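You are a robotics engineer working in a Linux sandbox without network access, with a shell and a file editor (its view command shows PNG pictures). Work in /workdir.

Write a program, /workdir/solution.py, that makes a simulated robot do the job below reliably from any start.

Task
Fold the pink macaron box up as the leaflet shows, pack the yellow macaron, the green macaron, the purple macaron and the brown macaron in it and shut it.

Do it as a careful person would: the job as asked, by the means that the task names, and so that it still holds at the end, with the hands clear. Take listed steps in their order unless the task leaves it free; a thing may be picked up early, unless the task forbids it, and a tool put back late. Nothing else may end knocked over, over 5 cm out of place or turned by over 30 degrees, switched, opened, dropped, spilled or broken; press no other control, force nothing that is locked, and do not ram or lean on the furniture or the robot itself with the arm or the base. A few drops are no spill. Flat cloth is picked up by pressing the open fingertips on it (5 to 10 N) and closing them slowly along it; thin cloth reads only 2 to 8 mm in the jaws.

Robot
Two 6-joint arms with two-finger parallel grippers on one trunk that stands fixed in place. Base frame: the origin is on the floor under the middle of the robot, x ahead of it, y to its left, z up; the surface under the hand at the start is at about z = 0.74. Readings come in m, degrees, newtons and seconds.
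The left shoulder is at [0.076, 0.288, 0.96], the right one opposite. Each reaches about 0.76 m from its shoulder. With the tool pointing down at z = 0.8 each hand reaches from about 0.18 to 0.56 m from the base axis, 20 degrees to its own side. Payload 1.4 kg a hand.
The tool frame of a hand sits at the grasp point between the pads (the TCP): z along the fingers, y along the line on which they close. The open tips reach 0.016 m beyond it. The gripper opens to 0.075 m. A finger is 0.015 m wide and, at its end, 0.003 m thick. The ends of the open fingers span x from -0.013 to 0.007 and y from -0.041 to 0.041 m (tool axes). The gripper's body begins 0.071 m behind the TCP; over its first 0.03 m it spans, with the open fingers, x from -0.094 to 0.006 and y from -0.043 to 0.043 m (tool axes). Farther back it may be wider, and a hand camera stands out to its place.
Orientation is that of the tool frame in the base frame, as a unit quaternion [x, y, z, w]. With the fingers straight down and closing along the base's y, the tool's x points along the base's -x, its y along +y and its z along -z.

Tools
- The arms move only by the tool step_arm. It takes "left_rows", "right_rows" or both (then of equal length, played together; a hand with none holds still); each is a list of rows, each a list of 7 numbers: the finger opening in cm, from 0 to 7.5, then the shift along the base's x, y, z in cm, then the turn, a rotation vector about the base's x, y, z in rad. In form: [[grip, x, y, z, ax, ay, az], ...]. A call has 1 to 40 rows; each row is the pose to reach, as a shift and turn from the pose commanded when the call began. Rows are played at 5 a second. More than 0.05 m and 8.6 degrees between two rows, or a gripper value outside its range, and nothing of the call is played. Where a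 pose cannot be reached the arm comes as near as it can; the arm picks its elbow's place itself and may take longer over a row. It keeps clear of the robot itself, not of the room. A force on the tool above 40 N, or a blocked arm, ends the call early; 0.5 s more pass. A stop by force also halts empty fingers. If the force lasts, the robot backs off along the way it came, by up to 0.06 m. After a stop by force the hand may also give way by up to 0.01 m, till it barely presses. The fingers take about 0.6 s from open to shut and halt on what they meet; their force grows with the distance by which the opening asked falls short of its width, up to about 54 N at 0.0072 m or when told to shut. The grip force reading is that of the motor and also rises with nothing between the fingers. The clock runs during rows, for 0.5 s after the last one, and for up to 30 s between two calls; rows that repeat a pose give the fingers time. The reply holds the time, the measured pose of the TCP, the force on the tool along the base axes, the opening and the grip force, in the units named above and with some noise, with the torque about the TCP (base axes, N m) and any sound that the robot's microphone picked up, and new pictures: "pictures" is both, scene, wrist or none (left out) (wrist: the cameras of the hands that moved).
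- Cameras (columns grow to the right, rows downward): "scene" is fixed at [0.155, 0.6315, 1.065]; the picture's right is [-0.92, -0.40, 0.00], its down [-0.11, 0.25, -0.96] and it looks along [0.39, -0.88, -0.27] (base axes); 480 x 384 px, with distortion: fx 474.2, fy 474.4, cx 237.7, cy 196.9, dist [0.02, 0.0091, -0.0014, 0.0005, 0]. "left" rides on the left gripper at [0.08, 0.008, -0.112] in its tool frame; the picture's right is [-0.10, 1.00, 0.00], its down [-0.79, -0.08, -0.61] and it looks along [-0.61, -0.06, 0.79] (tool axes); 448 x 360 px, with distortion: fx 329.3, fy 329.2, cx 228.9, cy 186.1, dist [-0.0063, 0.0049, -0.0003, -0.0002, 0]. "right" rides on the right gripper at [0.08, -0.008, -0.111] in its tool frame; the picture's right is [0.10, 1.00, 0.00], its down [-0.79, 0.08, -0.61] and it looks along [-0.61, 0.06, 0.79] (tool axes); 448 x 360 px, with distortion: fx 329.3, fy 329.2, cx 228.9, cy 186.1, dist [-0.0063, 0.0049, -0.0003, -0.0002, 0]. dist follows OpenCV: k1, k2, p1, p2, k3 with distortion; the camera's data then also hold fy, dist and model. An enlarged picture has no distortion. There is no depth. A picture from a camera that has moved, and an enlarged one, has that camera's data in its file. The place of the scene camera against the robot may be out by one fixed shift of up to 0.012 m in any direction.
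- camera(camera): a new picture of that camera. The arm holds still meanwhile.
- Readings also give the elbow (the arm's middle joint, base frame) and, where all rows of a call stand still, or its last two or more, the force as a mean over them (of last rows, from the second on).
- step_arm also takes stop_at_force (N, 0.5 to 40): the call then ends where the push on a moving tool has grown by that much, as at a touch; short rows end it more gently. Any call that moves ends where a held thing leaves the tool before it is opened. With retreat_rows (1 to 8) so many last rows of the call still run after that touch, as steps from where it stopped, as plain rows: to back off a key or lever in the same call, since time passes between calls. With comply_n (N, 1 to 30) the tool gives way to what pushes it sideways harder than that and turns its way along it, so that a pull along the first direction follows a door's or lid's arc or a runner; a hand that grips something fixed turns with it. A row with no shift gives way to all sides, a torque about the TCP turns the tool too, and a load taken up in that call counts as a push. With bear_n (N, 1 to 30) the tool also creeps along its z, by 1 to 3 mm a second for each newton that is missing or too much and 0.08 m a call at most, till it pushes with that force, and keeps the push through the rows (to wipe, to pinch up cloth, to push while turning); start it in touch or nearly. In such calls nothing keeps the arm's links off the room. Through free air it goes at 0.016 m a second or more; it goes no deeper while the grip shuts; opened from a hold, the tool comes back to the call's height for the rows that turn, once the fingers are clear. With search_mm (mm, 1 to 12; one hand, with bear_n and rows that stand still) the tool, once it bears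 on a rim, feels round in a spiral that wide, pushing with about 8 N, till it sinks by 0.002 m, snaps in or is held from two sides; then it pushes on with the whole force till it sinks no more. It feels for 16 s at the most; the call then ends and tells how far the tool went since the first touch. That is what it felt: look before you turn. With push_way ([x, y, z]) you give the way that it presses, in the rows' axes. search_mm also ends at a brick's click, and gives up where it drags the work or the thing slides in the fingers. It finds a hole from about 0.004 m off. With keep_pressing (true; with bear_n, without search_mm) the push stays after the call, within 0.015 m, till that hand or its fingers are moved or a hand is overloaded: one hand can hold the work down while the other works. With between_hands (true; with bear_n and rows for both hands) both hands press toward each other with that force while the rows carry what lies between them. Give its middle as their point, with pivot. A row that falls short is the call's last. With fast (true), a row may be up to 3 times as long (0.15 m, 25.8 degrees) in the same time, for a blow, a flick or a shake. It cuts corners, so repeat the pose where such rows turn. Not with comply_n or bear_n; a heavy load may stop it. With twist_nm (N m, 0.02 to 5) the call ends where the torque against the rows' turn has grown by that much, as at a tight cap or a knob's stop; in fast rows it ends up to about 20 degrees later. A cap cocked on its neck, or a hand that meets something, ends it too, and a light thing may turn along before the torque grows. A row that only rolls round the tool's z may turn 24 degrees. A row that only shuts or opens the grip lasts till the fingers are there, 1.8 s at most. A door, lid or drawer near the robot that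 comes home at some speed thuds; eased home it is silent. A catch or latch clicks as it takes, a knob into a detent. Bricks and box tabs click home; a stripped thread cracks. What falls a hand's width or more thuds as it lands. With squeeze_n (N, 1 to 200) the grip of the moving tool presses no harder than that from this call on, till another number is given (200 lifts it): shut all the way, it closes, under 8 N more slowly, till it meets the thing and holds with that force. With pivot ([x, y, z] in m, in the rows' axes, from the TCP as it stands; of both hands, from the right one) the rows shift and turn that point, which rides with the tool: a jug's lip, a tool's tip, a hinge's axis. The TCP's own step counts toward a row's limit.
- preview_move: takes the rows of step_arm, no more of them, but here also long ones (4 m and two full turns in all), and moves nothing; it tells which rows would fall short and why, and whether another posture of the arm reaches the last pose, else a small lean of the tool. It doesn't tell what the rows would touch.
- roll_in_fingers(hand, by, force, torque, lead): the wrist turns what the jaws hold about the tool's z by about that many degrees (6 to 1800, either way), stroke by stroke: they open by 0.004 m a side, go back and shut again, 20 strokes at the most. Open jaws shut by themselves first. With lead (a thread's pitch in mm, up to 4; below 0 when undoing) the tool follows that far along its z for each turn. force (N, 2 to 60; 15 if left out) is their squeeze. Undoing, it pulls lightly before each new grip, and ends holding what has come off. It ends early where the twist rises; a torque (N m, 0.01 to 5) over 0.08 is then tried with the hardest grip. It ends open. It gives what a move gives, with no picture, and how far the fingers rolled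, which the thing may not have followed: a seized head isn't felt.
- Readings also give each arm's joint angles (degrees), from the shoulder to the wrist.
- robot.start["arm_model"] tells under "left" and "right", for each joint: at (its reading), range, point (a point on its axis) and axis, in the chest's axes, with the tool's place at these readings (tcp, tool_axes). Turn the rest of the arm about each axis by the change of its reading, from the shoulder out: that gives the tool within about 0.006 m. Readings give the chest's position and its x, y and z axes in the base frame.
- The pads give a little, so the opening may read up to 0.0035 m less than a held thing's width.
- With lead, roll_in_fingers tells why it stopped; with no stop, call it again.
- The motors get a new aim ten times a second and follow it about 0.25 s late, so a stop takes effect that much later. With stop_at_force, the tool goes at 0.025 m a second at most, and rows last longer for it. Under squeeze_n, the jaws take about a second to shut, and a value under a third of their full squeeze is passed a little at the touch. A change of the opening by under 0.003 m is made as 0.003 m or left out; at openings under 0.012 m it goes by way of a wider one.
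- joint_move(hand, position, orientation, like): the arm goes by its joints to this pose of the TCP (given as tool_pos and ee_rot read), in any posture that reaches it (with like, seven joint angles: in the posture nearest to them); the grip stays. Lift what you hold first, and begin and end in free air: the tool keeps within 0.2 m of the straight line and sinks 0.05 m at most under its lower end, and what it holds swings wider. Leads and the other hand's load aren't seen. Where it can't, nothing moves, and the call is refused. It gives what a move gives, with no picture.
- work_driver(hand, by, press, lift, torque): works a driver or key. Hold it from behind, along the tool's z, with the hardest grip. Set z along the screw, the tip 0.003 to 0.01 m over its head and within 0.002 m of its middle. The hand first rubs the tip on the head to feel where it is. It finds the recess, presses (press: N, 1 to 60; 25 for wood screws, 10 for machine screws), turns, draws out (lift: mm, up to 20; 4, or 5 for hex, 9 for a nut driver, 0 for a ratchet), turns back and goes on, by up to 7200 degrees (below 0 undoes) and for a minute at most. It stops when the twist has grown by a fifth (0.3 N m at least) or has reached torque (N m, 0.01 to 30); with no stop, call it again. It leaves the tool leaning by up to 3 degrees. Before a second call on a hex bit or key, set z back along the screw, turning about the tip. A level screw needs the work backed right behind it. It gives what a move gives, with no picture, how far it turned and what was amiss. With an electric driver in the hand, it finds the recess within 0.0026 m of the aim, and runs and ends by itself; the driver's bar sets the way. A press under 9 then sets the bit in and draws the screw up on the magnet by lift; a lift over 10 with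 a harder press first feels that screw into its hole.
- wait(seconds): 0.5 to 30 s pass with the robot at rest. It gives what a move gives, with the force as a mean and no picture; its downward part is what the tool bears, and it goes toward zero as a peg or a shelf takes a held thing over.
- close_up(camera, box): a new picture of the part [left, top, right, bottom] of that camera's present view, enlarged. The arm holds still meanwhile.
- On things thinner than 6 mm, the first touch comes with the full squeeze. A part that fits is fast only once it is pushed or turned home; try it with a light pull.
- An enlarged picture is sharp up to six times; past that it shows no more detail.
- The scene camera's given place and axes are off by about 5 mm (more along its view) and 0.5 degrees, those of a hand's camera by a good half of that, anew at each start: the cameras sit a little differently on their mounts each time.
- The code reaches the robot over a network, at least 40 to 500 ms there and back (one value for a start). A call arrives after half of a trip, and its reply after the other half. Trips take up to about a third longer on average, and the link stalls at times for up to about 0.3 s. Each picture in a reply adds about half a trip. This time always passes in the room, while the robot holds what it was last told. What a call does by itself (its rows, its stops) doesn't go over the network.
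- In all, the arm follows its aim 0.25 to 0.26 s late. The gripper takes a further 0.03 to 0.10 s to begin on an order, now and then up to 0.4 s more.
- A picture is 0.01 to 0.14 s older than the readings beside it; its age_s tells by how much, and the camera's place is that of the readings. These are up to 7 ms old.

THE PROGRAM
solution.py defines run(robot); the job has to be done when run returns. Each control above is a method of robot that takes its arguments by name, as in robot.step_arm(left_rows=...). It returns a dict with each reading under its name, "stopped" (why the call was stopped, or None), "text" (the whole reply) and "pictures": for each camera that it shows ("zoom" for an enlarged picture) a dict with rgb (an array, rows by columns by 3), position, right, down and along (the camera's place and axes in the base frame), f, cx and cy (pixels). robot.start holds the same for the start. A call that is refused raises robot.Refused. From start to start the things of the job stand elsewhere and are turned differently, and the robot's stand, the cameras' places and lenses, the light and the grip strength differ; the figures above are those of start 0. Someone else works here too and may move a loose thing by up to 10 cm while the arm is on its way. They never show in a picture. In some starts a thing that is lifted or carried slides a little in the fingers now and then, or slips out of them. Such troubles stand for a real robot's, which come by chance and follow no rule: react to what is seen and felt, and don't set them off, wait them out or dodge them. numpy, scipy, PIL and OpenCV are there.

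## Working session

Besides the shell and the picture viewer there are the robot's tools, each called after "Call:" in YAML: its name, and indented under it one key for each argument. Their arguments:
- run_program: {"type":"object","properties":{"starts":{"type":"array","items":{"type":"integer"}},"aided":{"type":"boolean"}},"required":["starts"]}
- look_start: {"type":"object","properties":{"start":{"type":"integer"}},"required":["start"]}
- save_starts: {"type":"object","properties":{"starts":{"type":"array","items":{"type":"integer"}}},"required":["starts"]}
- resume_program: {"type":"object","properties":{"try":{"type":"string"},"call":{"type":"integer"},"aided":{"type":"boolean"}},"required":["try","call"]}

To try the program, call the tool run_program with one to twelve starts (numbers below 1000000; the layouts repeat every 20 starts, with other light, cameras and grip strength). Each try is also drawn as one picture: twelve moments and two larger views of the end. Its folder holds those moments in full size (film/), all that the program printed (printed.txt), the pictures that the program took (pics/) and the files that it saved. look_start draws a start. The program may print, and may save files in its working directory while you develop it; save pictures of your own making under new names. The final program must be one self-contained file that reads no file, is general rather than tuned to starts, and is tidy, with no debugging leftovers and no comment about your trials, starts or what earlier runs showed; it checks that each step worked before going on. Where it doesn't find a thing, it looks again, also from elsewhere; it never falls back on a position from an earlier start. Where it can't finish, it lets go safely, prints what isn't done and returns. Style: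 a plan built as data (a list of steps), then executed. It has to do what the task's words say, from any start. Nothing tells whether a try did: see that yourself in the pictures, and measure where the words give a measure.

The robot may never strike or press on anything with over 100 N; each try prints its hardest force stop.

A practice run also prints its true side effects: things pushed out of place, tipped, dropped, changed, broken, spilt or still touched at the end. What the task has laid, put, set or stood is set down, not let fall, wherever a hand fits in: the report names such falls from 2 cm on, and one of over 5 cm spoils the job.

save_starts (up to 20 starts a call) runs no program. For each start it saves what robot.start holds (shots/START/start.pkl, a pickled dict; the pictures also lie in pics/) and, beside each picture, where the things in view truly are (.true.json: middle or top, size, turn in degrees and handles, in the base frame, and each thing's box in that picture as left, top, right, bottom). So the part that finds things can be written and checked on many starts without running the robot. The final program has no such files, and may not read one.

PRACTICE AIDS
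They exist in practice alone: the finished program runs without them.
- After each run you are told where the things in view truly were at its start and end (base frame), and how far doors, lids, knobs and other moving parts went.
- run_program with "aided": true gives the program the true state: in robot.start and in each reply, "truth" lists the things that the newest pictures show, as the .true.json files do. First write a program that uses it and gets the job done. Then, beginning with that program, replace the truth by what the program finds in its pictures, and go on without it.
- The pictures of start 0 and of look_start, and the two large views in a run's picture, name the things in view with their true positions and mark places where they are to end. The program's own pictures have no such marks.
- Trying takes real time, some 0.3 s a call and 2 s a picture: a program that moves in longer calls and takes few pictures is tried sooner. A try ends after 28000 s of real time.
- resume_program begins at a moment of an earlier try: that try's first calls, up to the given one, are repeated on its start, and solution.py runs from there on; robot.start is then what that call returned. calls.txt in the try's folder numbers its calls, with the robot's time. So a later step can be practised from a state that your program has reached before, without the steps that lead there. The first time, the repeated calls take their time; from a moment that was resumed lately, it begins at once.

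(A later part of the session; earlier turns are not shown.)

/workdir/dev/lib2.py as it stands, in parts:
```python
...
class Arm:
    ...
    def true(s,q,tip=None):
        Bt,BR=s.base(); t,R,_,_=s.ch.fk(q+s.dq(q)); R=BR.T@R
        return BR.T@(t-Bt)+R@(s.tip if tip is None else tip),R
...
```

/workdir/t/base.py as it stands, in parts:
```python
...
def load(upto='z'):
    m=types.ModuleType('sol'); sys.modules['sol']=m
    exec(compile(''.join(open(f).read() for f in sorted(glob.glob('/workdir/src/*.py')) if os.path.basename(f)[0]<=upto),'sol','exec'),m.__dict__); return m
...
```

```bash
cd /workdir; cat t/base.py | head -60; python3 - <<'E'
import json,glob
for n in (1,16):
    seen={}
    for g in glob.glob(f'/workdir/shots/{n}/pics/*.true.json'):
        for t in json.load(open(g))['things']:
            if 'pink' not in t['name'] and t['centre'][1]<.42: seen[(t['name'],tuple(round(x*1000) for x in t['centre']))]=([round(x*1000) for x in t.get('size',[])],round(t.get('yaw',0)))
    print(n,*[f'{k[0]} {k[1]} {v}' for k,v in seen.items()],sep='\n  ')
E
```

```text
import sys,os,glob,pickle,json,types
os.environ['OMP_NUM_THREADS']='1'
import numpy as np
np.set_printoptions(precision=1,suppress=True,linewidth=170)
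def load(upto='z'):
    m=types.ModuleType('sol'); sys.modules['sol']=m
    exec(compile(''.join(open(f).read() for f in sorted(glob.glob('/workdir/src/*.py')) if os.path.basename(f)[0]<=upto),'sol','exec'),m.__dict__); return m
LAY=[(342,-54,18,544,-150),(269,-62,-10,444,-213),(332,-8,7,538,-139),(322,75,-23,538,-71),(355,13,-18,545,11),(318,9,6,537,0),(337,-35,-18,545,0),(323,26,2,484,-198),(381,69,-34,595,-120),(317,-60,-1,495,0),(357,-44,-13,542,0),(261,-13,7,491,0),(391,2,-17,589,0),(274,37,-21,491,0),(384,32,18,595,-170),(303,136,5,481,0),(229,154,5,436,-62),(297,52,-10,485,0),(273,40,2,487,0),(273,46,-23,495,0)]
def start(n): return pickle.load(open(f'/workdir/shots/{n}/start.pkl','rb'))
def things(n): return {t['name']:t for f in sorted(glob.glob(f'/workdir/shots/{n}/pics/*.true.json')) for t in json.load(open(f))['things']}
def boxpts(lo,hi,st=8):
    g=np.stack(np.meshgrid(*[np.linspace(a,b,max(2,int((b-a)/st)+1)) for a,b in zip(lo,hi)],indexing='ij'),-1).reshape(-1,3)
    return g[((g==lo)|(g==hi)).any(1)]
_H={}
def hand(g,side=1):
    g=round(g)
    if (g,side) in _H: return _H[g,side]
    f=[]
    for z in np.linspace(16,-71,14):
        th=3+(min(16-z,70))/70*19; x0=max(-94,-11-(16-z)*1.2)
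        for x in np.linspace(x0,7,max(2,int((7-x0)/8))):
            for s in(1,-1): f+=[[x,s*(g/2+th),z],[x,s*g/2,z]]
    rest=[boxpts([-94,-43,-101],[6,43,-71]),[[-42.5+30*np.cos(t),30*np.sin(t),z] for t in np.arange(0,6.28,.4) for z in np.arange(-105,-200,-10)],boxpts([-14,-14,-14],[14,14,14],7)+[80,8*side,-112],[[x,0,-125] for x in range(-10,70,8)]]
    _H[g,side]=np.vstack([f]+rest),len(f); return _H[g,side]
LIM=np.array([[-148,173],[-88,118],[2,175],[-88,88],[2,178],[-118,118]])
def montage(ims,cols,w,path='/tmp/g.png'):
    import cv2
    ims=[cv2.resize(np.ascontiguousarray(i),(w,int(w*.8)),interpolation=cv2.INTER_AREA) for i in ims]; ims+=[ims[0]*0]*(-len(ims)%cols)
    cv2.imwrite(path,np.vstack([np.hstack(ims[i:i+cols]) for i in range(0,len(ims),cols)])[...,::-1])
1
  macaron (442, 27, 757) ([46, 46, 23], 91)
  macaron (444, -53, 757) ([46, 46, 23], 131)
  macaron (445, -133, 757) ([46, 46, 23], 171)
  macaron (446, -213, 757) ([46, 46, 23], -149)
16
  macaron (444, 177, 757) ([46, 46, 23], 86)
  macaron (439, 97, 757) ([46, 46, 23], 126)
  macaron (434, 18, 757) ([46, 46, 23], 166)
  macaron (428, -62, 757) ([46, 46, 23], -154)
  long plate (436, 57, 743) ([320, 70, 6], -94)
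```

```bash
cd /workdir; wc -l src/*; cat src/d_job.py
```

```text
  362 src/a_core.py
  318 src/b_vision.py
   86 src/c_calibration.py
  257 src/d_job.py
  245 src/e_tray.py
  204 src/f_lid.py
  140 src/g_pack.py
   58 src/x_looks.py
  101 src/y_plan.py
 1771 total


# ---------------------------------------------------------------- what the robot knows

# Poses for the left hand (x, y, z, yaw, lean to x, lean to y); the right hand's are their mirror images.
HOME, AWAY = (300, 240, 180, 0, 0, 0), (310, 330, 220, 0, -10, 10)
SURVEY = [(280, 160, 160, 0, 0, 30), (290, 180, 100, 0, 10, 50), (300, 40, 140, 30, 20, 55), (265, 140, 90, -30, 0, 10),
          (310, 100, 90, -60, 20, 10), (330, 120, 70, -60, 0, 50), (275, 100, 70, -90, 10, 50),
          (340, 170, 140, -90, 20, 30), (380, 180, 80, -120, -20, 20), (340, 170, 150, -120, 0, -20)]
ALONG, ACROSS, ASIDE = (0, 120, 130, -90, 0, 10), (-20, 115, 125, 0, 5, 12), (0, 210, 150, 0, 0, 12)
PINNING = dict(left=(-8, 24, 0, -24, -8, 41), right=(-18, 20, 0, 0, -4, 29))
# For each kind of work: the least x of the box that keeps the hands off the robot, and its least distance from the plate.
ROOM = {'far': (304, 135), 'near': (340, 108), 'far ears': (304, 116), 'near ears': (328, 108), 'front': (308, 108)}
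SIDES = {'far': 1, 'near': -1}
MACARONS = list(MACARON_HUES)


def mirrored(arm, pose):
    u, v, z, yaw, to_u, to_v = pose
    return vec(u, arm.side * v, z), lean(arm.side * yaw, to_u, arm.side * to_v)


class Job:
    """The hands, and the box and the macarons as last seen.

    `holder` is the hand that pins the card, `loaded` the one that holds a macaron,
    and `carrying` the height at which the left hand holds the front wall, or 0.
    `fixed` names the creases that can no longer move.
    """

    def __init__(self, robot):
        self.hands = Hands(robot)
        self.left, self.right = self.arms = self.hands.arms
        self.move, self.move_both = self.hands.move, self.hands.move_both
        self.box, self.macarons, self.packed, self.row, self.plate = {}, {}, {}, None, None
        self.holder, self.loaded, self.carrying = None, None, 0
        self.packer, self.taken_from, self.fixed = self.left, None, ()

    def use(self, frame):
        for arm in self.arms:
            arm.frame = frame

    def believe(self, **changes):
        """Notes a change of the box, and takes its place on the table as the hands' frame."""
        self.box.update(changes)
        self.use(placed(self.box['x'], self.box['y'], self.box['yaw']))

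    def angle(self, *creases):
        return sum(self.box.get(name, 0) for name in creases)

    def rise(self, arm, height=95):
        """Takes the push off a hand and lifts it straight up."""
        arm.tip = FINGERTIP
        place = arm.aimed()
        self.move(arm, (place,), (place + 3 * Z,), (vec(*place[:2], max(place[2] + 3, height)),), step=15)

    def park(self, arm, pose=ALONG):
        """Brings the open hand to a pose; the right hand goes over the lid where that stands up."""
        place, axes = mirrored(arm, pose)
        height = 215 if arm is self.right and 20 < self.angle('back') < 80 else 95
        self.rise(arm, height)
        self.move(arm, (vec(*place[:2], max(place[2], height)), axes, None if arm is self.loaded else 75), (place,), step=40, angle=8)
        if not arm.sure:
            self.hands.swing(arm, place + 8 * Z, axes)
            self.move(arm, (place,))
        if self.holder is arm:
            self.holder = None

    def park_away(self, arm, pose=AWAY):
        """Parks a hand at a pose that is given in the world."""
        self.use(WORLD)
        self.park(arm, pose)
        self.believe()

    def observe(self, arms, *scans):
        """Looks at the box. Each scan lists choices for creases that may stand far from where they are believed to."""
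        views, fits = [self.hands.look(arm) for arm in arms], []
        for reach in (0, 20, 120):
            fits.append(self.fit(views, search(views, self.box, reach, reach / 3) if reach else self.box, scans))
            if fits[-1].count > 40 and fits[-1].share > .65:
                break
        best = max(fits, key=lambda fit: min(fit.count, 60) * fit.share)
        if best.count < 30 or best.share < .5:
            raise Trouble('the box was not seen')
        self.believe(**on_table(best.state))
        return views

    def fit(self, views, state, scans):
        for _ in range(2):
            for choices in scans:
                state = scan(views, state, choices)
            loose = [key for key in state if key not in self.fixed]
            spreads = {**dict.fromkeys(loose, 5), **dict(x=6, y=6, yaw=3, z=1, roll=.4, pitch=.4)}
            fit = Fit(views, state, spreads, (10, 6, 4, 3))
            state = on_table(fit.state)
        return fit

    def hover(self, arm, stop):
        """Brings a hand to a stop over the box, and follows the box if it has been moved meanwhile."""
        for _ in range(4):
            self.move(arm, stop, step=20)
            self.observe([arm])
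            if np.linalg.norm(arm.aimed() - stop[0]) < 6:
                return
        raise Trouble('the box does not stay in its place')

    def inspect(self, arm, pose, *scans):
        self.park(arm, pose)
        self.observe([arm], *scans)

    def steer(self, arm, place):
        """Leads the tip to a place in free air, and makes up for how far friction leaves it short."""
        self.move(arm, (place,), step=6, hold=2)
        for _ in range(2):
            miss = place - arm.at()
            if np.linalg.norm(miss) < 2:
                break
            self.move(arm, (arm.aimed() + np.clip(.7 * miss, -4, 4),), hold=2)

    def touch(self, arm, place, steps=12):
        """Lowers the tip from this place till it bears on something; gives that height."""
        self.move(arm, (place + 2 * Z,), step=6)
        self.move(arm, (place,), step=1)
        for _ in range(steps):
            place = place - 1.2 * Z
            self.move(arm, (place,), step=1, hold=2)
            if arm.torques()[1] > 1.6:
                return arm.at()[2]
        raise Trouble('nothing was felt under the finger')

    def bear(self, arm, place, force):
        """Presses the tip down with this force on what lies just under this place."""
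        place = vec(*place[:2], self.touch(arm, place))
        for _ in range(3):
            self.move(arm, (place, None, None, -force * Z))
            excess = -arm.felt()[0][2] - force
            if abs(excess) < 3:
                break
            place = place + excess / 7 * Z

    def track(self, arm, stops):
        """Leads the tip through stops one by one, making up for how far the load has bent the arm."""
        extra = ORIGIN
        for place, *rest in stops:
            self.move(arm, (place + extra, *rest), step=3)
            push, reached = arm.felt()
            if np.linalg.norm(push) < 18:
                extra = np.clip(extra + .8 * (place - reached), -vec(30, 30, 10), vec(30, 30, 10))


# ---------------------------------------------------------------- getting ready

def survey(job):
    """Learns the arms' errors from views of the flat blank, and finds the blank and the macarons."""
    job.use(WORLD)
    for arm in job.arms:
        job.hands.swing(arm, *mirrored(arm, HOME))
    views, sightings = [], []
    for arm in job.arms:
        pictures = []
        for pose in SURVEY:
            job.move(arm, (*mirrored(arm, pose), 75), step=45, angle=8, hold=2)
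            pictures.append(job.hands.picture(arm))
        job.move(arm, mirrored(arm, HOME), step=45, angle=8)
        arm.white = white_of(pictures[:5])
        views += [View(arm, picture) for picture in pictures]
        agreeing, state = calibrate(views[-len(SURVEY):])
        if len(agreeing) < len(SURVEY) - 2:
            raise Trouble('the views of the blank do not agree')
        sightings += agreeing
    state, _ = adjust(sightings, state)
    if max(abs(arm.errors[BASE_SHIFT]).max() for arm in job.arms) > 22:
        raise Trouble('the two hands saw the blank in different places')
    drift = np.mean([view.camera_with(view.arm.errors)[0] - camera_frame(view.picture)[0] for view in views], 0) * (1, 1, 0)
    state.update(x=state['x'] - drift[0], y=state['y'] - drift[1])
    for arm in job.arms:
        arm.errors[BASE_SHIFT] -= drift
    for view in views:
        view.renew()
    job.macarons = place_macarons(views)
    if len(job.macarons) < 2:
        raise Trouble('the macarons were not seen')
    job.row = np.median(list(job.macarons.values()), 0)
    job.plate = job.row[0] - 35
    job.believe(**state)


def place_macarons(views, middle=None, short=110):
    """Each macaron's place, as most views have it; things of its colour far from the middle of their row do not count."""
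    found = {colour: [entry for view in views for entry in find_macarons(view, colour)] for colour in MACARONS}
    every = [place for entries in found.values() for _, place in entries]
    places = {}
    for colour, entries in found.items():
        offsets = [place - (np.median(every, 0) if middle is None else middle) for _, place in entries]
        near = [entry for entry, (x, y, _) in zip(entries, offsets) if -short < x < 110 and abs(y) < 240]
        groups = [[(score, place) for score, place in near if np.linalg.norm(place - centre) < 12] for _, centre in near]
        if groups:
            best = max(groups, key=lambda group: sum(score for score, _ in group))
            places[colour] = np.median([place for _, place in best], 0)
    return places


def drag(job, x, y):
    """Slides the card to this place, square to the robot, under a finger of each hand."""
    spots = {job.left: (vec(0, 35, 3), lean(-90, 0, 15)), job.right: (vec(20, -195, 3), lean(90, 0, -15))}
    for arm in job.arms:
        job.park(arm)
    job.move_both({arm: [(spot + 90 * Z, axes, 0), (spot + 15 * Z,)] for arm, (spot, axes) in spots.items()})
    for arm, (spot, _) in spots.items():
        spot[2] = job.touch(arm, spot + 2.5 * Z)
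    job.move_both({arm: [(spot, None, None, -5 * Z)] for arm, (spot, _) in spots.items()})
    for arm, (spot, _) in spots.items():
        spot[:2] = arm.felt()[1][:2]
    first, last = vec(job.box['x'], job.box['y'], job.box['yaw']), vec(x, y, 0)
    job.use(WORLD)
    paths = {arm: [compose(placed(*first + (last - first) * k), spot) for k in np.linspace(0, 1, 20)] for arm, spot in spots.items()}
    pushes = {arm: 2.8 * unit(path[-1][0] - path[0][0], 10) - 5 * Z for arm, path in paths.items()}
    job.move_both({arm: [(*pose, None, pushes[arm]) for pose in path[1:]] for arm, path in paths.items()}, hold=3)
    for _ in range(4):
        misses = {arm: (path[-1][0] - arm.felt()[1]) * (1, 1, 0) for arm, path in paths.items()}
        if max(map(np.linalg.norm, misses.values())) < 3:
            break
        job.move_both({arm: [(arm.aimed() + miss + np.clip(-5 - arm.felt()[0][2], -2, 8) / 8 * Z, None, None, pushes[arm])]
                       for arm, miss in misses.items()}, step=4, hold=2)
    job.move_both({arm: [(vec(*arm.felt()[1][:2], spot[2]),)] for arm, (spot, _) in spots.items()})
    job.believe(x=x, y=y, yaw=0)
    for arm in job.arms:
        job.park(arm)
    job.observe(job.arms)


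def pin(job, holder):
    """Presses the box's floor on the table with one hand."""
    worker = job.hands.other(holder)
    job.park(worker)
    job.park(holder)
    spot, axes = mirrored(holder, PINNING[holder.name])
    job.move(holder, (spot + 90 * Z, axes, 0), (spot + 25 * Z,))
    job.holder = holder
    job.bear(holder, spot + 5.5 * Z, 23)
    job.observe([worker])


def station(job, worker, work):
    """Brings the box to where there is room for this work, and pins it with the other hand."""
    holder = job.hands.other(worker)
    low, gap = ROOM[work]
    high = np.clip(job.plate - gap, low + 10, 374)
    for _ in range(7):
        slack = 6 if job.holder is holder else 0
        if not (low - slack <= job.box['x'] <= high + slack and abs(job.box['y'] - 20) < 25 and abs(job.box['yaw']) < 7 + slack / 2):
            drag(job, np.clip(high - 7, low + 5, 355), 20)
        elif job.holder is not holder or np.linalg.norm((holder.at() - mirrored(holder, PINNING[holder.name])[0])[:2]) > 22:
            pin(job, holder)
        else:
            return
    raise Trouble('the box could not be brought to its place')
```

```bash
cd /workdir; cat src/a_core.py
```

```text
"""Folds the pink macaron box, packs the four macarons and shuts it.

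Lengths are in mm and angles in degrees; joint angles alone are in radians.
The world frame is the robot's base frame, raised to the table's top.
The box frame (u, v, z) lies under the middle of the box's floor: u points away
from the robot, v toward the front wall. A frame is a pair (origin, axes).
"""
import re
from collections import namedtuple
from contextlib import suppress
from functools import partial
from itertools import product

import cv2
import numpy as np
from scipy.ndimage import map_coordinates
from scipy.optimize import least_squares
from scipy.spatial.transform import Rotation

X, Y, Z = np.eye(3)
ORIGIN = np.zeros(3)
WORLD = (ORIGIN, np.eye(3))
DOWN = np.diag([-1., 1., -1.])
TABLE = 740.


class Trouble(Exception):
    """A step did not go as it should."""


# ---------------------------------------------------------------- geometry

def vec(*values):
    return np.array(values, float)


def cos_sin(angle):
    return np.cos(np.radians(angle)), np.sin(np.radians(angle))


def unit(vector, least=1e-9):
    return vector / max(np.linalg.norm(vector), least)


def cross(a, b):
    return a[..., [1, 2, 0]] * b[..., [2, 0, 1]] - a[..., [2, 0, 1]] * b[..., [1, 2, 0]]


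def exp_turn(radians):
    return cv2.Rodrigues(np.asarray(radians, float))[0]


def log_turn(axes):
    if np.trace(axes) < 2.9999:
        return cv2.Rodrigues(axes)[0].ravel()
    return (axes - axes.T)[[2, 0, 1], [1, 2, 0]] / 2


def turn(degrees):
    """The rotation by a rotation vector in degrees."""
    return exp_turn(np.radians(degrees))


def squared(axes):
    """The rotation nearest to a rounded matrix."""
    left, _, right = np.linalg.svd(np.array(axes, float))
    return left @ right


def compose(*frames):
    origin, axes = WORLD
    for shift, rotation in frames:
        origin, axes = origin + axes @ shift, axes @ rotation
    return origin, axes


def inverse(frame):
    return -frame[1].T @ frame[0], frame[1].T


def about(point, rotation):
    return point - rotation @ point, rotation


def placed(x, y, yaw=0):
    return vec(x, y, 0), turn(yaw * Z)


def lean(yaw, to_u=0, to_v=0):
    """Tool axes: fingers down, turned by yaw, the wrist leaning toward +u and +v."""
    return turn([-to_v, to_u, 0]) @ turn(yaw * Z) @ DOWN


# ---------------------------------------------------------------- the arms

JOINTS = [0, 1, 3, 4, 5, 6]
LINK_MASSES = vec(0, 1.47, .98, .47, .4, .65)
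USUAL_TORQUES = vec(0, 8, 4.7, 0, 0, 0)
SERVO_GIVE = 1 / vec(350, 350, 300, 25, 22, 12)
SERVO_LAG = np.radians([.08, .28, .16, .46, .43, .55])
JOINT_FRICTION = vec(.49, 0, .84, .2, .165, .115)
TORQUE_NOISE = vec(.4, .6, .6, .15, .13, .1)
FINGERTIP = vec(0, 0, 16)

# An arm's errors: joint offsets, sag per N m, shift and tilt of its base, shift and tilt of its camera.
OFFSET, SAG, BASE_SHIFT, BASE_TILT, CAMERA_SHIFT, CAMERA_TILT = (
    slice(0, 6), slice(6, 12), slice(12, 15), slice(15, 18), slice(18, 21), slice(21, 24))
USUAL_ERRORS = np.r_[np.zeros(6), 0, .05, 0, .55, 1.35, 0, np.zeros(12)]
ERROR_SPREAD = np.r_[1.5, 1.5, 1.5, 4, 4, 4, 1e-3, .05, .05, .25, .4, 1e-3,
                     10, 10, 6, .8, .8, .5, 2.5, 2.5, 2.5, .35, .35, .35]


class Chain:
    """An arm's kinematics as its motors read them."""

    def __init__(self, model, chest):
        self.rest = np.radians(np.array(model['at'])[JOINTS])
        self.limits = np.radians(np.array(model['range'])[JOINTS] + (1, -1)).T
        self.points = (np.array(model['point'])[JOINTS] + chest) * 1000
        self.axes = np.array(model['axis'])[JOINTS]
        self.axes /= np.linalg.norm(self.axes, axis=1)[:, None]
        self.tool = (np.array(model['tcp']) + chest) * 1000, squared(np.array(model['tool_axes']).T)

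    def forward(self, q):
        """The tool's place and axes, and a point and the direction of each joint's axis."""
        shift, rotation = WORLD
        points, axes = [], []
        for point, axis, angle in zip(self.points, self.axes, q - self.rest):
            points.append(rotation @ point + shift)
            axes.append(rotation @ axis)
            step = exp_turn(axis * angle)
            shift, rotation = shift + rotation @ (point - step @ point), rotation @ step
        return rotation @ self.tool[0] + shift, rotation @ self.tool[1], np.array(points), np.array(axes)

    def solve(self, place, rotation, q, limits=(-np.inf, np.inf)):
        """The joint angles for a pose; where a joint is at its limit, the place counts more than the turn."""
        for _ in range(40):
            now, turned, points, axes = self.forward(q)
            miss = np.r_[place - now, 40 * log_turn(rotation @ turned.T)]
            jacobian = np.vstack([cross(axes, now - points).T, 40 * axes.T])
            for _ in range(2):
                step = np.linalg.solve(jacobian.T @ jacobian + .1 * np.eye(6), jacobian.T @ miss)
                jacobian = jacobian * ~np.where(step > 0, q >= limits[1], q <= limits[0])
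            q = np.clip(q + step * min(1, .4 / max(abs(step).max(), 1e-9)), *limits)
            if abs(step).max() < 1e-3:
                break
        return q

    def gravity(self, q):
        """The torques of the arm's own weight about its joints."""
        _, rotation, p, axes = self.forward(q)
        centres = np.array([p[0], *(p[1:4] + p[2:5]) / 2, p[5], p[5] + 30 * rotation[:, 2]])
        masses = np.cumsum(LINK_MASSES[::-1])[::-1]
        levers = np.cumsum((LINK_MASSES[:, None] * centres)[::-1], 0)[::-1] - masses[:, None] * p
        return (cross(levers, -9.81e-3 * Z) * axes).sum(1)


class Arm:
    """One arm: its errors, its readings and its last command.

    Poses are those of the point `tip` of the tool, in the frame `frame`.
    """

    def __init__(self, name, start):
        self.name = name
        self.side = 1 if name == 'left' else -1
        self.chain = Chain(start['arm_model'][name], np.array(start['chest position']))
        self.errors = USUAL_ERRORS.copy()
        self.frame, self.tip = WORLD, FINGERTIP
        self.read(start)
        self.mount = compose(inverse(self.chain.forward(self.q)[:2]), camera_frame(start['pictures'][name]))
        self.white = np.ones(3)
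        self.grip = self.width
        self.settle(self.q)

    def read(self, reply):
        def reading(key):
            return np.array(reply[f'{self.name}_{key}'], float)
        self.q = self.chain.solve(reading('tool_pos') * 1000, Rotation.from_quat(reading('ee_rot')).as_matrix(),
                                  np.radians(reading('joint angles')[JOINTS]))
        self.force = reading('mean force' if f'{self.name}_mean force' in reply else 'force')
        self.moment = reading('moment')
        self.width = float(reading('grip_width')) * 1000

    def settle(self, q, sure=False):
        """Notes that the arm is now commanded to stay at q; after a stop, that is known only roughly."""
        self.aim = self.sent = q
        self.sure = sure
        self.way, self.push = np.zeros(6), ORIGIN

    def bend(self, errors, torques):
        return np.radians(errors[OFFSET] + errors[SAG] * (torques - USUAL_TORQUES))

    def base(self, errors):
        """The frame of the readings, in the world."""
        return compose((errors[BASE_SHIFT] - TABLE * Z, np.eye(3)),
                       about(self.chain.points[0], turn(errors[BASE_TILT])))

    def tool(self, q, errors=None, torques=None):
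        """Where the tool truly is in the world."""
        errors = self.errors if errors is None else errors
        torques = self.chain.gravity(q) if torques is None else torques
        return compose(self.base(errors), self.chain.forward(q + self.bend(errors, torques))[:2])

    def lens(self, errors):
        """Where the camera truly is in the tool's frame."""
        return compose(self.mount, (errors[CAMERA_SHIFT], turn(errors[CAMERA_TILT])))

    def pose(self, q):
        place, axes = compose(inverse(self.frame), self.tool(q))
        return place + axes @ self.tip, axes

    def at(self):
        return self.pose(self.q)[0]

    def aimed(self):
        return self.pose(self.aim)[0]

    def solve(self, place, axes, q):
        """The readings at which the tip truly has this pose."""
        goal = compose(inverse(self.base(self.errors)), self.frame, (place - axes @ self.tip, axes))
        bend = self.bend(self.errors, self.chain.gravity(q))
        true = self.chain.solve(*goal, q + bend, self.chain.limits + bend)
        return true - self.bend(self.errors, self.chain.gravity(true - bend))

    def levers(self, q):
        """Joint torques per newton at the tip."""
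        place, rotation, points, axes = self.chain.forward(q)
        return cross(axes, place + rotation @ self.tip - points) @ self.base(self.errors)[1].T @ self.frame[1] / 1000

    def give(self, q, push):
        """How far the joints yield when the tip pushes with this force."""
        return (SERVO_GIVE + abs(np.radians(self.errors[SAG]))) * (self.levers(q) @ push)

    def torques(self):
        place, _, points, axes = self.chain.forward(self.q)
        return -(cross(axes, place - points) @ self.force / 1000 + axes @ self.moment)

    def felt(self):
        """The force with which the tip pushes, and where the tip then is."""
        levers = self.levers(self.q)
        push = np.linalg.lstsq(levers / TORQUE_NOISE[:, None],
                               (self.torques() - JOINT_FRICTION * self.way) / TORQUE_NOISE, rcond=None)[0]
        return push, self.pose(self.q - abs(np.radians(self.errors[SAG])) * (levers @ push))[0]

    def route(self, stops, step, angle):
        """Joint commands along stops (place, axes, opening, push); what a stop leaves out stays, but for the push."""
        rows = []
        q, way, grip, push = self.aim, self.way, self.grip, self.push
        place, axes = self.pose(q)
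        for stop in stops:
            to_place, to_axes, to_grip, to_push = (
                old if new is None else np.array(new, float)
                for old, new in zip((place, axes, grip, ORIGIN), (*stop, None, None, None)))
            swing = log_turn(to_axes @ axes.T)
            count = max(1, int(np.ceil(max(np.linalg.norm(to_place - place) / step,
                                           np.degrees(np.linalg.norm(swing)) / angle,
                                           np.linalg.norm(to_push - push) / 4) - .01)))
            for k in np.arange(1, count + 1) / count:
                last, q = q, self.solve(place + (to_place - place) * k, exp_turn(swing * k) @ axes, q)
                way = np.clip(way + (q - last) / np.radians(.04), -1, 1)
                force = push + (to_push - push) * k
                rows.append(dict(aim=q, way=way, push=force, grip=float(grip + (to_grip - grip) * k),
                                 sent=np.clip(q + SERVO_LAG * way + self.give(q, force), *self.chain.limits)))
            place, axes, grip, push = to_place, to_axes, to_grip, to_push
        return rows

    def row_count(self, first, second):
        """Into how many rows the way between two commands has to be cut."""
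        (a, a_axes), (b, b_axes) = self.chain.forward(first)[:2], self.chain.forward(second)[:2]
        swing = np.degrees(np.linalg.norm(log_turn(b_axes @ a_axes.T)))
        return int(np.ceil(max(np.linalg.norm(b - a) / 46, swing / 8.2, 1)))

    def encode(self, rows):
        """Rows as step_arm takes them."""
        place, axes = self.chain.forward(self.sent)[:2]
        poses = [self.chain.forward(row['sent'])[:2] for row in rows]
        return [[float(np.clip(row['grip'], 0, 75)) / 10, *((p - place) / 10).tolist(), *log_turn(r @ axes.T).tolist()]
                for row, (p, r) in zip(rows, poses)]


class Hands:
    """Moves the two arms and takes their pictures."""

    def __init__(self, robot):
        self.robot = robot
        self.left, self.right = self.arms = Arm('left', robot.start), Arm('right', robot.start)
        self.heard = ''

    def other(self, arm):
        return self.right if arm is self.left else self.left

    def call(self, control, **arguments):
        try:
            reply = getattr(self.robot, control)(**arguments)
        except self.robot.Refused as refusal:
            raise Trouble(f'the robot refused: {refusal}') from refusal
        if 'left_tool_pos' in reply:
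            for arm in self.arms:
                arm.read(reply)
        self.heard += ''.join(re.findall(r'heard:.*', reply['text']))
        return reply

    def move(self, arm, *stops, **options):
        self.move_both({arm: stops}, **options)

    def move_both(self, stops, step=25, angle=7, hold=1, **options):
        """Leads each arm along its stops, with at most `step` and `angle` to a row."""
        routes = {arm: arm.route(its_stops, step, angle) for arm, its_stops in stops.items()}
        length = max(map(len, routes.values())) + hold
        rows = {arm: [] for arm in routes}
        for i in range(length):
            ends = {arm: (rows[arm][-1]['sent'] if i else arm.sent, route[min(i, len(route) - 1)])
                    for arm, route in routes.items()}
            count = max(arm.row_count(first, row['sent']) for arm, (first, row) in ends.items())
            for arm, (first, row) in ends.items():
                rows[arm] += blend(first, row, count)
        self.play(rows, options)

    def play(self, rows, options):
        restarts = 0
        while any(rows.values()):
            reply = self.call('step_arm', **{f'{arm.name}_rows': arm.encode(rows[arm][:40]) for arm in rows}, **options)
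            if reply['stopped']:
                for arm in self.arms:
                    arm.settle(arm.q)
                restarts += 1
                if 'left the tool' not in reply['text'] or restarts > 3:
                    raise Trouble(f"the move was stopped: {reply['stopped']}")
                done = int(re.search(r'stopped in row (\d+)', reply['text']).group(1)) - 1
                rows = {arm: blend(arm.q, rows[arm][done], 4) + rows[arm][done + 1:] for arm in rows}
                continue
            for arm in rows:
                vars(arm).update(rows[arm][:40][-1])
            if 'short' in reply['text']:
                for arm in rows:
                    arm.settle(arm.q)
                raise Trouble('a pose was out of reach')
            rows = {arm: rows[arm][40:] for arm in rows}

    def swing(self, arm, place, axes):
        """Moves an arm by its joints through free air; this also makes its command exactly known."""
        q = arm.solve(np.array(place, float), axes, arm.q)
        place, axes = arm.chain.forward(q)[:2]
        self.call('joint_move', hand=arm.name, position=(place / 1000).tolist(),
                  orientation=Rotation.from_matrix(axes).as_quat().tolist(),
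                  like=np.insert(np.degrees(q), 2, 0).tolist())
        arm.settle(q, sure=True)

    def picture(self, arm):
        return dict(self.call('camera', camera=arm.name)['pictures'][arm.name], q=arm.q)

    def look(self, arm):
        return View(arm, self.picture(arm))


def blend(first, row, count):
    return [dict(row, sent=first + (row['sent'] - first) * k / count) for k in range(1, count + 1)]


def camera_frame(picture):
    return np.array(picture['position']) * 1000, squared(np.c_[picture['right'], picture['down'], picture['along']])
```

```bash
cd /workdir; cat src/e_tray.py
```

```text
# ---------------------------------------------------------------- the sides and their ears

class Crease:
    """A crease on the table, seen in the plane of the finger that folds it."""

    def __init__(self, u, v, outward):
        self.centre, self.outward = vec(u, v, 0), vec(*outward, 0)

    def point(self, out, up):
        return self.centre + out * self.outward + up * Z

    def push(self, inward, up):
        return up * Z - inward * self.outward

    def behind(self, angle, radius, force=0):
        """A stop on the outer face of the flap when it stands at this angle."""
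        c, s = cos_sin(angle)
        return self.point(radius * c + 1.5 * s, 1.5 + radius * s - 1.5 * c), None, None, self.push(force * s, force * c)


def reach_table(job, arm, crease, width, tip, axes):
    """Sets the tip down just outside a flap's edge, and takes the height felt there as the crease's."""
    arm.tip = tip
    job.move(arm, (crease.point(width + 7, 85), axes, 75), (crease.point(width + 7, 25),))
    crease.centre[2] = job.touch(arm, crease.point(width + 5, 3.5))


def pry(job, arm, crease, width, angle):
    """Lifts a flat flap by the friction of the pad on its edge, so far that a gap stays under it."""
    height = 2
    for out, force in ((5, 0), (2, 0), (-1, 0), (-1, 1.5), (-1, 3)):
        for _ in range(3):
            job.move(arm, (crease.point(width + out, height), None, None, crease.push(force, 0)), step=1.5)
            miss = arm.at()[2] - crease.centre[2] - 2
            height -= .6 * miss
            if abs(miss) < .7:
                break
    job.move(arm, (crease.point(width - 1, height - 3), None, None, crease.push(3, 0)), step=1, hold=2)

    def arc(z, force=16, extra=0):
        s = z / width
        c = np.sqrt(1 - s * s)
        return crease.point((width - 1) * c, z + extra), None, None, crease.push(force * c, np.interp(z, [0, 14], [-3, 4]) - force * s)

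    top, pinned = width * cos_sin(angle)[1], job.holder.aimed()
    job.move_both({arm: [arc(0)], job.holder: [(pinned, None, None, crease.push(-7.2, -26))]}, hold=2)
    extra = 0
    for heights in (np.arange(.4, 6, .4), *(z + np.arange(4.) for z in np.arange(6, top - 2, 4))):
        job.move(arm, *(arc(z, extra=extra) for z in heights), step=3, hold=0)
        miss = arc(heights[-1])[0] - arm.felt()[1]
        extra += np.clip(.8 * miss[2], -2, 4)
        if miss @ crease.outward > 14:
            break
    job.move_both({arm: [arc(heights[-1], 0), (crease.point(width + 13, heights[-1]),)],
                   job.holder: [(pinned, None, None, -23 * Z)]}, step=6)


def fold_side(job, side):
    """Gets under a side and folds it well past upright, since it springs back."""
    arm, s = job.right, SIDES[side]
    crease = Crease(71.5 * s, -32, (s, 0))

    def get_ready():
        station(job, arm, side)
        reach_table(job, arm, crease, 48, vec(7, -37.5 * s, 16), lean(90, 7 * s, -30))

    if job.angle(side) < 9:
        get_ready()
        pry(job, arm, crease, 48, 34)
        job.inspect(arm, ALONG, grid({side: (0, 30)}))
        if job.angle(side) < 4.5:
            return
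    get_ready()
    job.move(arm, (crease.point(52, 2.5),), step=6)
    job.move(arm, (crease.point(45.5, 2.5), None, None, crease.push(4.8, 0)), step=2)
    stops = []
    for angle, depth, force in ((15, 6, 7.2), (22, 7, 8), (30, 8, 8), (42, 10, 8), (58, 12, 6.4)):
        stops.append((crease.behind(angle, 48)[0] - depth * crease.push(-.12, 1), None, None,
                      crease.push(force, .3 * force * cos_sin(angle)[0])))
    job.move(arm, *stops, step=3)
    angles = (75, 95, 115, 132, 144, 153, 160, 163)
    job.track(arm, [crease.behind(angle, 38, np.interp(angle, [130, 150], [5, 8])) for angle in angles])
    job.move(arm, *(crease.behind(angle, 40) for angle in angles[:0:-1]), (crease.point(12, 80),), step=8)
    job.believe(**{side: 90})


def side_choices(side):
    """The ears of a side that has been folded far enough stand a little outward."""
    return [{side: angle, f'{side} front ear': ears, f'{side} back ear': ears}
            for angle in range(0, 101, 5) for ears in ((0, -10, -20, -30, -40) if angle > 70 else (0,))]


def fold_ear(job, side, end):
    """Sweeps an ear round with one pad, then pinches it flat against its side."""
    arm, s, name = job.left if end == 'front' else job.right, SIDES[side], f'{side} {end} ear'
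    t = arm.side
    station(job, arm, f'{side} ears')

    def sweep(angle, z=None, force=2):
        cos, sin = cos_sin(angle)
        along, outside = vec(-s * sin, t * cos, 0), vec(s * cos, t * sin, 0)
        opening = np.interp(angle, [-30, 30], [60, 30])
        axes = turn(s * t * np.interp(angle, [-10, 30], [0, 38]) * Z) @ lean(-90 * t, 8 * s, 28 * t)
        pad = vec(71.5 * s, 73 * t, z or np.interp(angle, [40, 70], [12, 30])) + np.interp(angle, [-66, -50], [44, 50]) * along + 2 * outside
        return pad - s * t * opening / 2 * axes[:, 1], axes, opening, -force * outside

    def jaws(inner, outer, v, z=33, force=0):
        return vec(s * (inner + outer) / 2, t * v, z), lean(-90 * t, 0, 28 * t), outer - inner, -t * force * Y

    job.rise(arm)
    job.move(arm, sweep(-66, 85, 0), hold=2)
    job.move(arm, sweep(-66, force=0), step=15)
    job.move(arm, *map(sweep, range(-45, 76, 15)), step=5)
    job.move(arm, sweep(45, 32, 0), sweep(30, 70, 0), jaws(62, 92, 125, 70), jaws(62, 92, 125), step=12)
    job.move(arm, jaws(48, 88, 112, force=1), jaws(35, 86, 95, force=2), jaws(33, 86, 78, force=2), step=5)
    job.move(arm, jaws(33, 83, 64, force=2), jaws(37, 77, 53, force=2), jaws(47, 72, 46, force=1), step=4)
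    job.move(arm, jaws(61, 72, 46), hold=3)
    job.move(arm, jaws(3, 72, 46), jaws(3, 72, 52, 75), step=8)
    job.believe(**{name: 85})


def square_side(job, side):
    """Pushes a side that leans out back to upright."""
    arm, s = job.left, SIDES[side]
    station(job, arm, f'{side} ears')
    job.rise(arm)
    arm.tip = vec(0, 30 * s, 16)
    job.move(arm, (vec(92 * s, 40, 100), lean(-90, 0, 28), 60), (vec(92 * s, 40, 36),), (vec(80 * s, 40, 36),),
             (vec(72 * s, 40, 36), None, None, -3 * s * X), step=10, hold=3)
    job.move(arm, (vec(80 * s, 40, 36),), (vec(92 * s, 40, 36),), step=6)
    job.believe(**{side: 89})


# ---------------------------------------------------------------- the double front wall

FRONT = ('front', 'ridge', 'inner')
TRAY = {'far': 90, 'near': 90, 'far front ear': 90, 'near front ear': 90, 'front': 90, 'ridge': 90, 'inner': 90}
STRIP_CHOICES = grid(dict(front=(0, 56), ridge=(0, 72)), 8)
FRONT_CHOICES = grid(dict(front=(15, 65), ridge=(55, 65), inner=(10, 70)), 10) + [dict(front=90, ridge=r, inner=180 - r) for r in (76, 84, 92)]


def raise_front(job):
    """Gets under the end of the front strip and stands the strip up."""
    arm = job.left
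    crease = Crease(0, 127, (0, 1))

    def get_ready():
        station(job, arm, 'front')
        reach_table(job, arm, crease, 49, vec(7, 37.5, 16), lean(0, -10, 7))

    def under(angle, radius, depth, force):
        c, s = cos_sin(angle)
        return crease.point(radius * c - 50.5, radius * s - depth), None, None, crease.push(force, .3 * force * c)

    if job.angle(*FRONT) < 9:
        get_ready()
        pry(job, arm, crease, 49, 44)
        job.inspect(arm, ACROSS, grid(dict(front=(0, 8), ridge=(0, 28)), 4))
    get_ready()
    job.move(arm, (crease.point(53, 2.5),), step=6)
    job.move(arm, (crease.point(46, 2.5), None, None, crease.push(3, 0)), step=2)
    job.move(arm, under(12, 98, 7, 4), under(25, 96, 10, 4), under(45, 94, 13, 4), under(65, 93, 14, 3.5),
             under(80, 93, 14, 3), under(90, 93, 14, 3), step=3)
    job.move(arm, under(75, 93, 14, 0), under(60, 93, 14, 0), (vec(0, 150, 90),), (vec(0, 150, 110),), step=10)
    job.believe(front=25, ridge=30, inner=0)


def tips(inner, outer, push=(0, 0), u=0):
    """A stop with the left hand's fingertips at these places (v, z) on both sides of the front strip."""
    across = vec(*outer) - inner
    return (vec(u, *(across / 2 + inner)), lean(0, 0, -np.degrees(np.arctan2(across[1], across[0]))),
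            np.linalg.norm(across), vec(0, *push))


def lift_wall(job):
    """Brings the outer finger behind the front wall, and the inner one over the strip's end."""
    station(job, job.left, 'front')
    job.rise(job.left, 105)
    job.move(job.left, tips((150, 125), (190, 85)))
    job.move(job.left, tips((125, 88), (160, 30)), tips((105, 84), (125, 14)), step=7)


def crease_ridge(job):
    """Takes the strip just above the wall's top and bends it there, which makes the wall's top fold first later on."""
    arm = job.left

    def bent(wall, strip, force=0, opening=0, reach=3):
        (c, s), (cos, sin) = cos_sin(wall), cos_sin(strip)
        return vec(-4, 76.5 + 48.1 * c + reach * cos, 1.5 + 48.1 * s + reach * sin), lean(0, 0, 90 - strip), opening, force * vec(0, s, -c)

    lift_wall(job)
    job.move(arm, tips((85, 88), (112, 25), (-1, 2)), tips((50, 72), (96, 36), (-3, 1)), tips((28, 44), (79, 42), (-4, 0), -4), step=7)
    job.move(arm, tips((60, 45), (78, 45), (-4, 0), -4), tips((66, 52), (78, 52), (-4, 2), -4), step=5)
    job.move(arm, bent(90, 90, -3, reach=2.5), hold=3)
    job.move(arm, *(bent(*stop) for stop in ((80, 92, 1), (70, 94, 2), (60, 96, 4), (45, 100, 5), (30, 104, 6),
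                                             (15, 108, 7), (2, 112, 9), (0, 118, 12))), step=5, hold=3)
    job.move(arm, bent(10, 100), bent(30, 100), bent(50, 115), bent(28, 95), bent(28, 95, 0, 25), bent(28, 95, 0, 25, 65), step=6)
    job.believe(front=26, ridge=55)


def roll_front(job):
    """Rolls the inner wall over between the fingers, pinches the double wall and presses its tabs into their slots."""
    arm = job.left
    if job.angle(*FRONT) < 240:
        job.hands.heard = ''
        lift_wall(job)
        job.move(arm, tips((90, 94), (110, 23), (-1, 2)), tips((70, 98), (95, 29), (-3, 1)), tips((56, 99), (80, 31), (-4, 0)),
                 step=7, hold=2)
        job.track(arm, [tips((52, 84), (80, 31), (-4.5, 0)), tips((49, 72), (80, 31), (-4.5, 0)), tips((45, 58), (80, 32), (-3, -2))])
        job.move(arm, tips((44, 42), (80, 33), (-1.5, -4)), tips((48, 28), (79, 27), (-1, -4)), tips((53, 16), (79, 16), (-1, -2)),
                 step=4, angle=5)
    else:
        station(job, arm, 'front')
        job.rise(arm)
        job.move(arm, tips((50, 85), (90, 85)), tips((50, 18), (90, 18)), step=15)
    job.move(arm, (vec(0, 72, 17), None, 0, 4 * Z), hold=6, squeeze_n=200)
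    job.move(arm, (vec(0, 73, 17), None, 0, -4 * Z), hold=3, squeeze_n=12)
    for squeeze, z in ((12, 16), (11, 15), (9, 14), (8, 13), (7, 12), (6, 10)):
        job.move(arm, (vec(0, 73, z), None, 0, -12 * Z), step=1, hold=3, squeeze_n=squeeze)
        if 'click' in job.hands.heard:
            break
    job.move(arm, (vec(0, 73, z), None, 14, -3 * Z), (vec(0, 73, 17), None, 28), (vec(0, 73, 75),), step=8, squeeze_n=200)
    job.believe(front=90, ridge=82, inner=98)


def seat_front(job):
    """Presses the top of the double wall flat, which sinks the tabs fully."""
    arm = job.left
    job.park(job.right, ASIDE)
    job.inspect(arm, ALONG)
    arm.tip = vec(-2, 0, 16)
    for v in (67.5, 70, 65):
        job.move(arm, (vec(0, v, 80), lean(-90, 0, -17), 0))
        job.steer(arm, vec(0, v, 57))
        job.move(arm, *((vec(0, v, z), None, None, force * vec(0, -.22, -1)) for z, force in ((54, 3), (54, 12), (53, 20), (52, 25))),
                 step=1, hold=2)
        _, reached_v, reached_z = arm.felt()[1]
        away = v + 2 if reached_z > 44 else 50 if reached_v < v else 90
        job.move(arm, (vec(0, away, 52),), (vec(0, away, 75),), step=8)
        if reached_z > 44:
            break
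    job.believe(**TRAY)
    job.fixed = list(TRAY)
```

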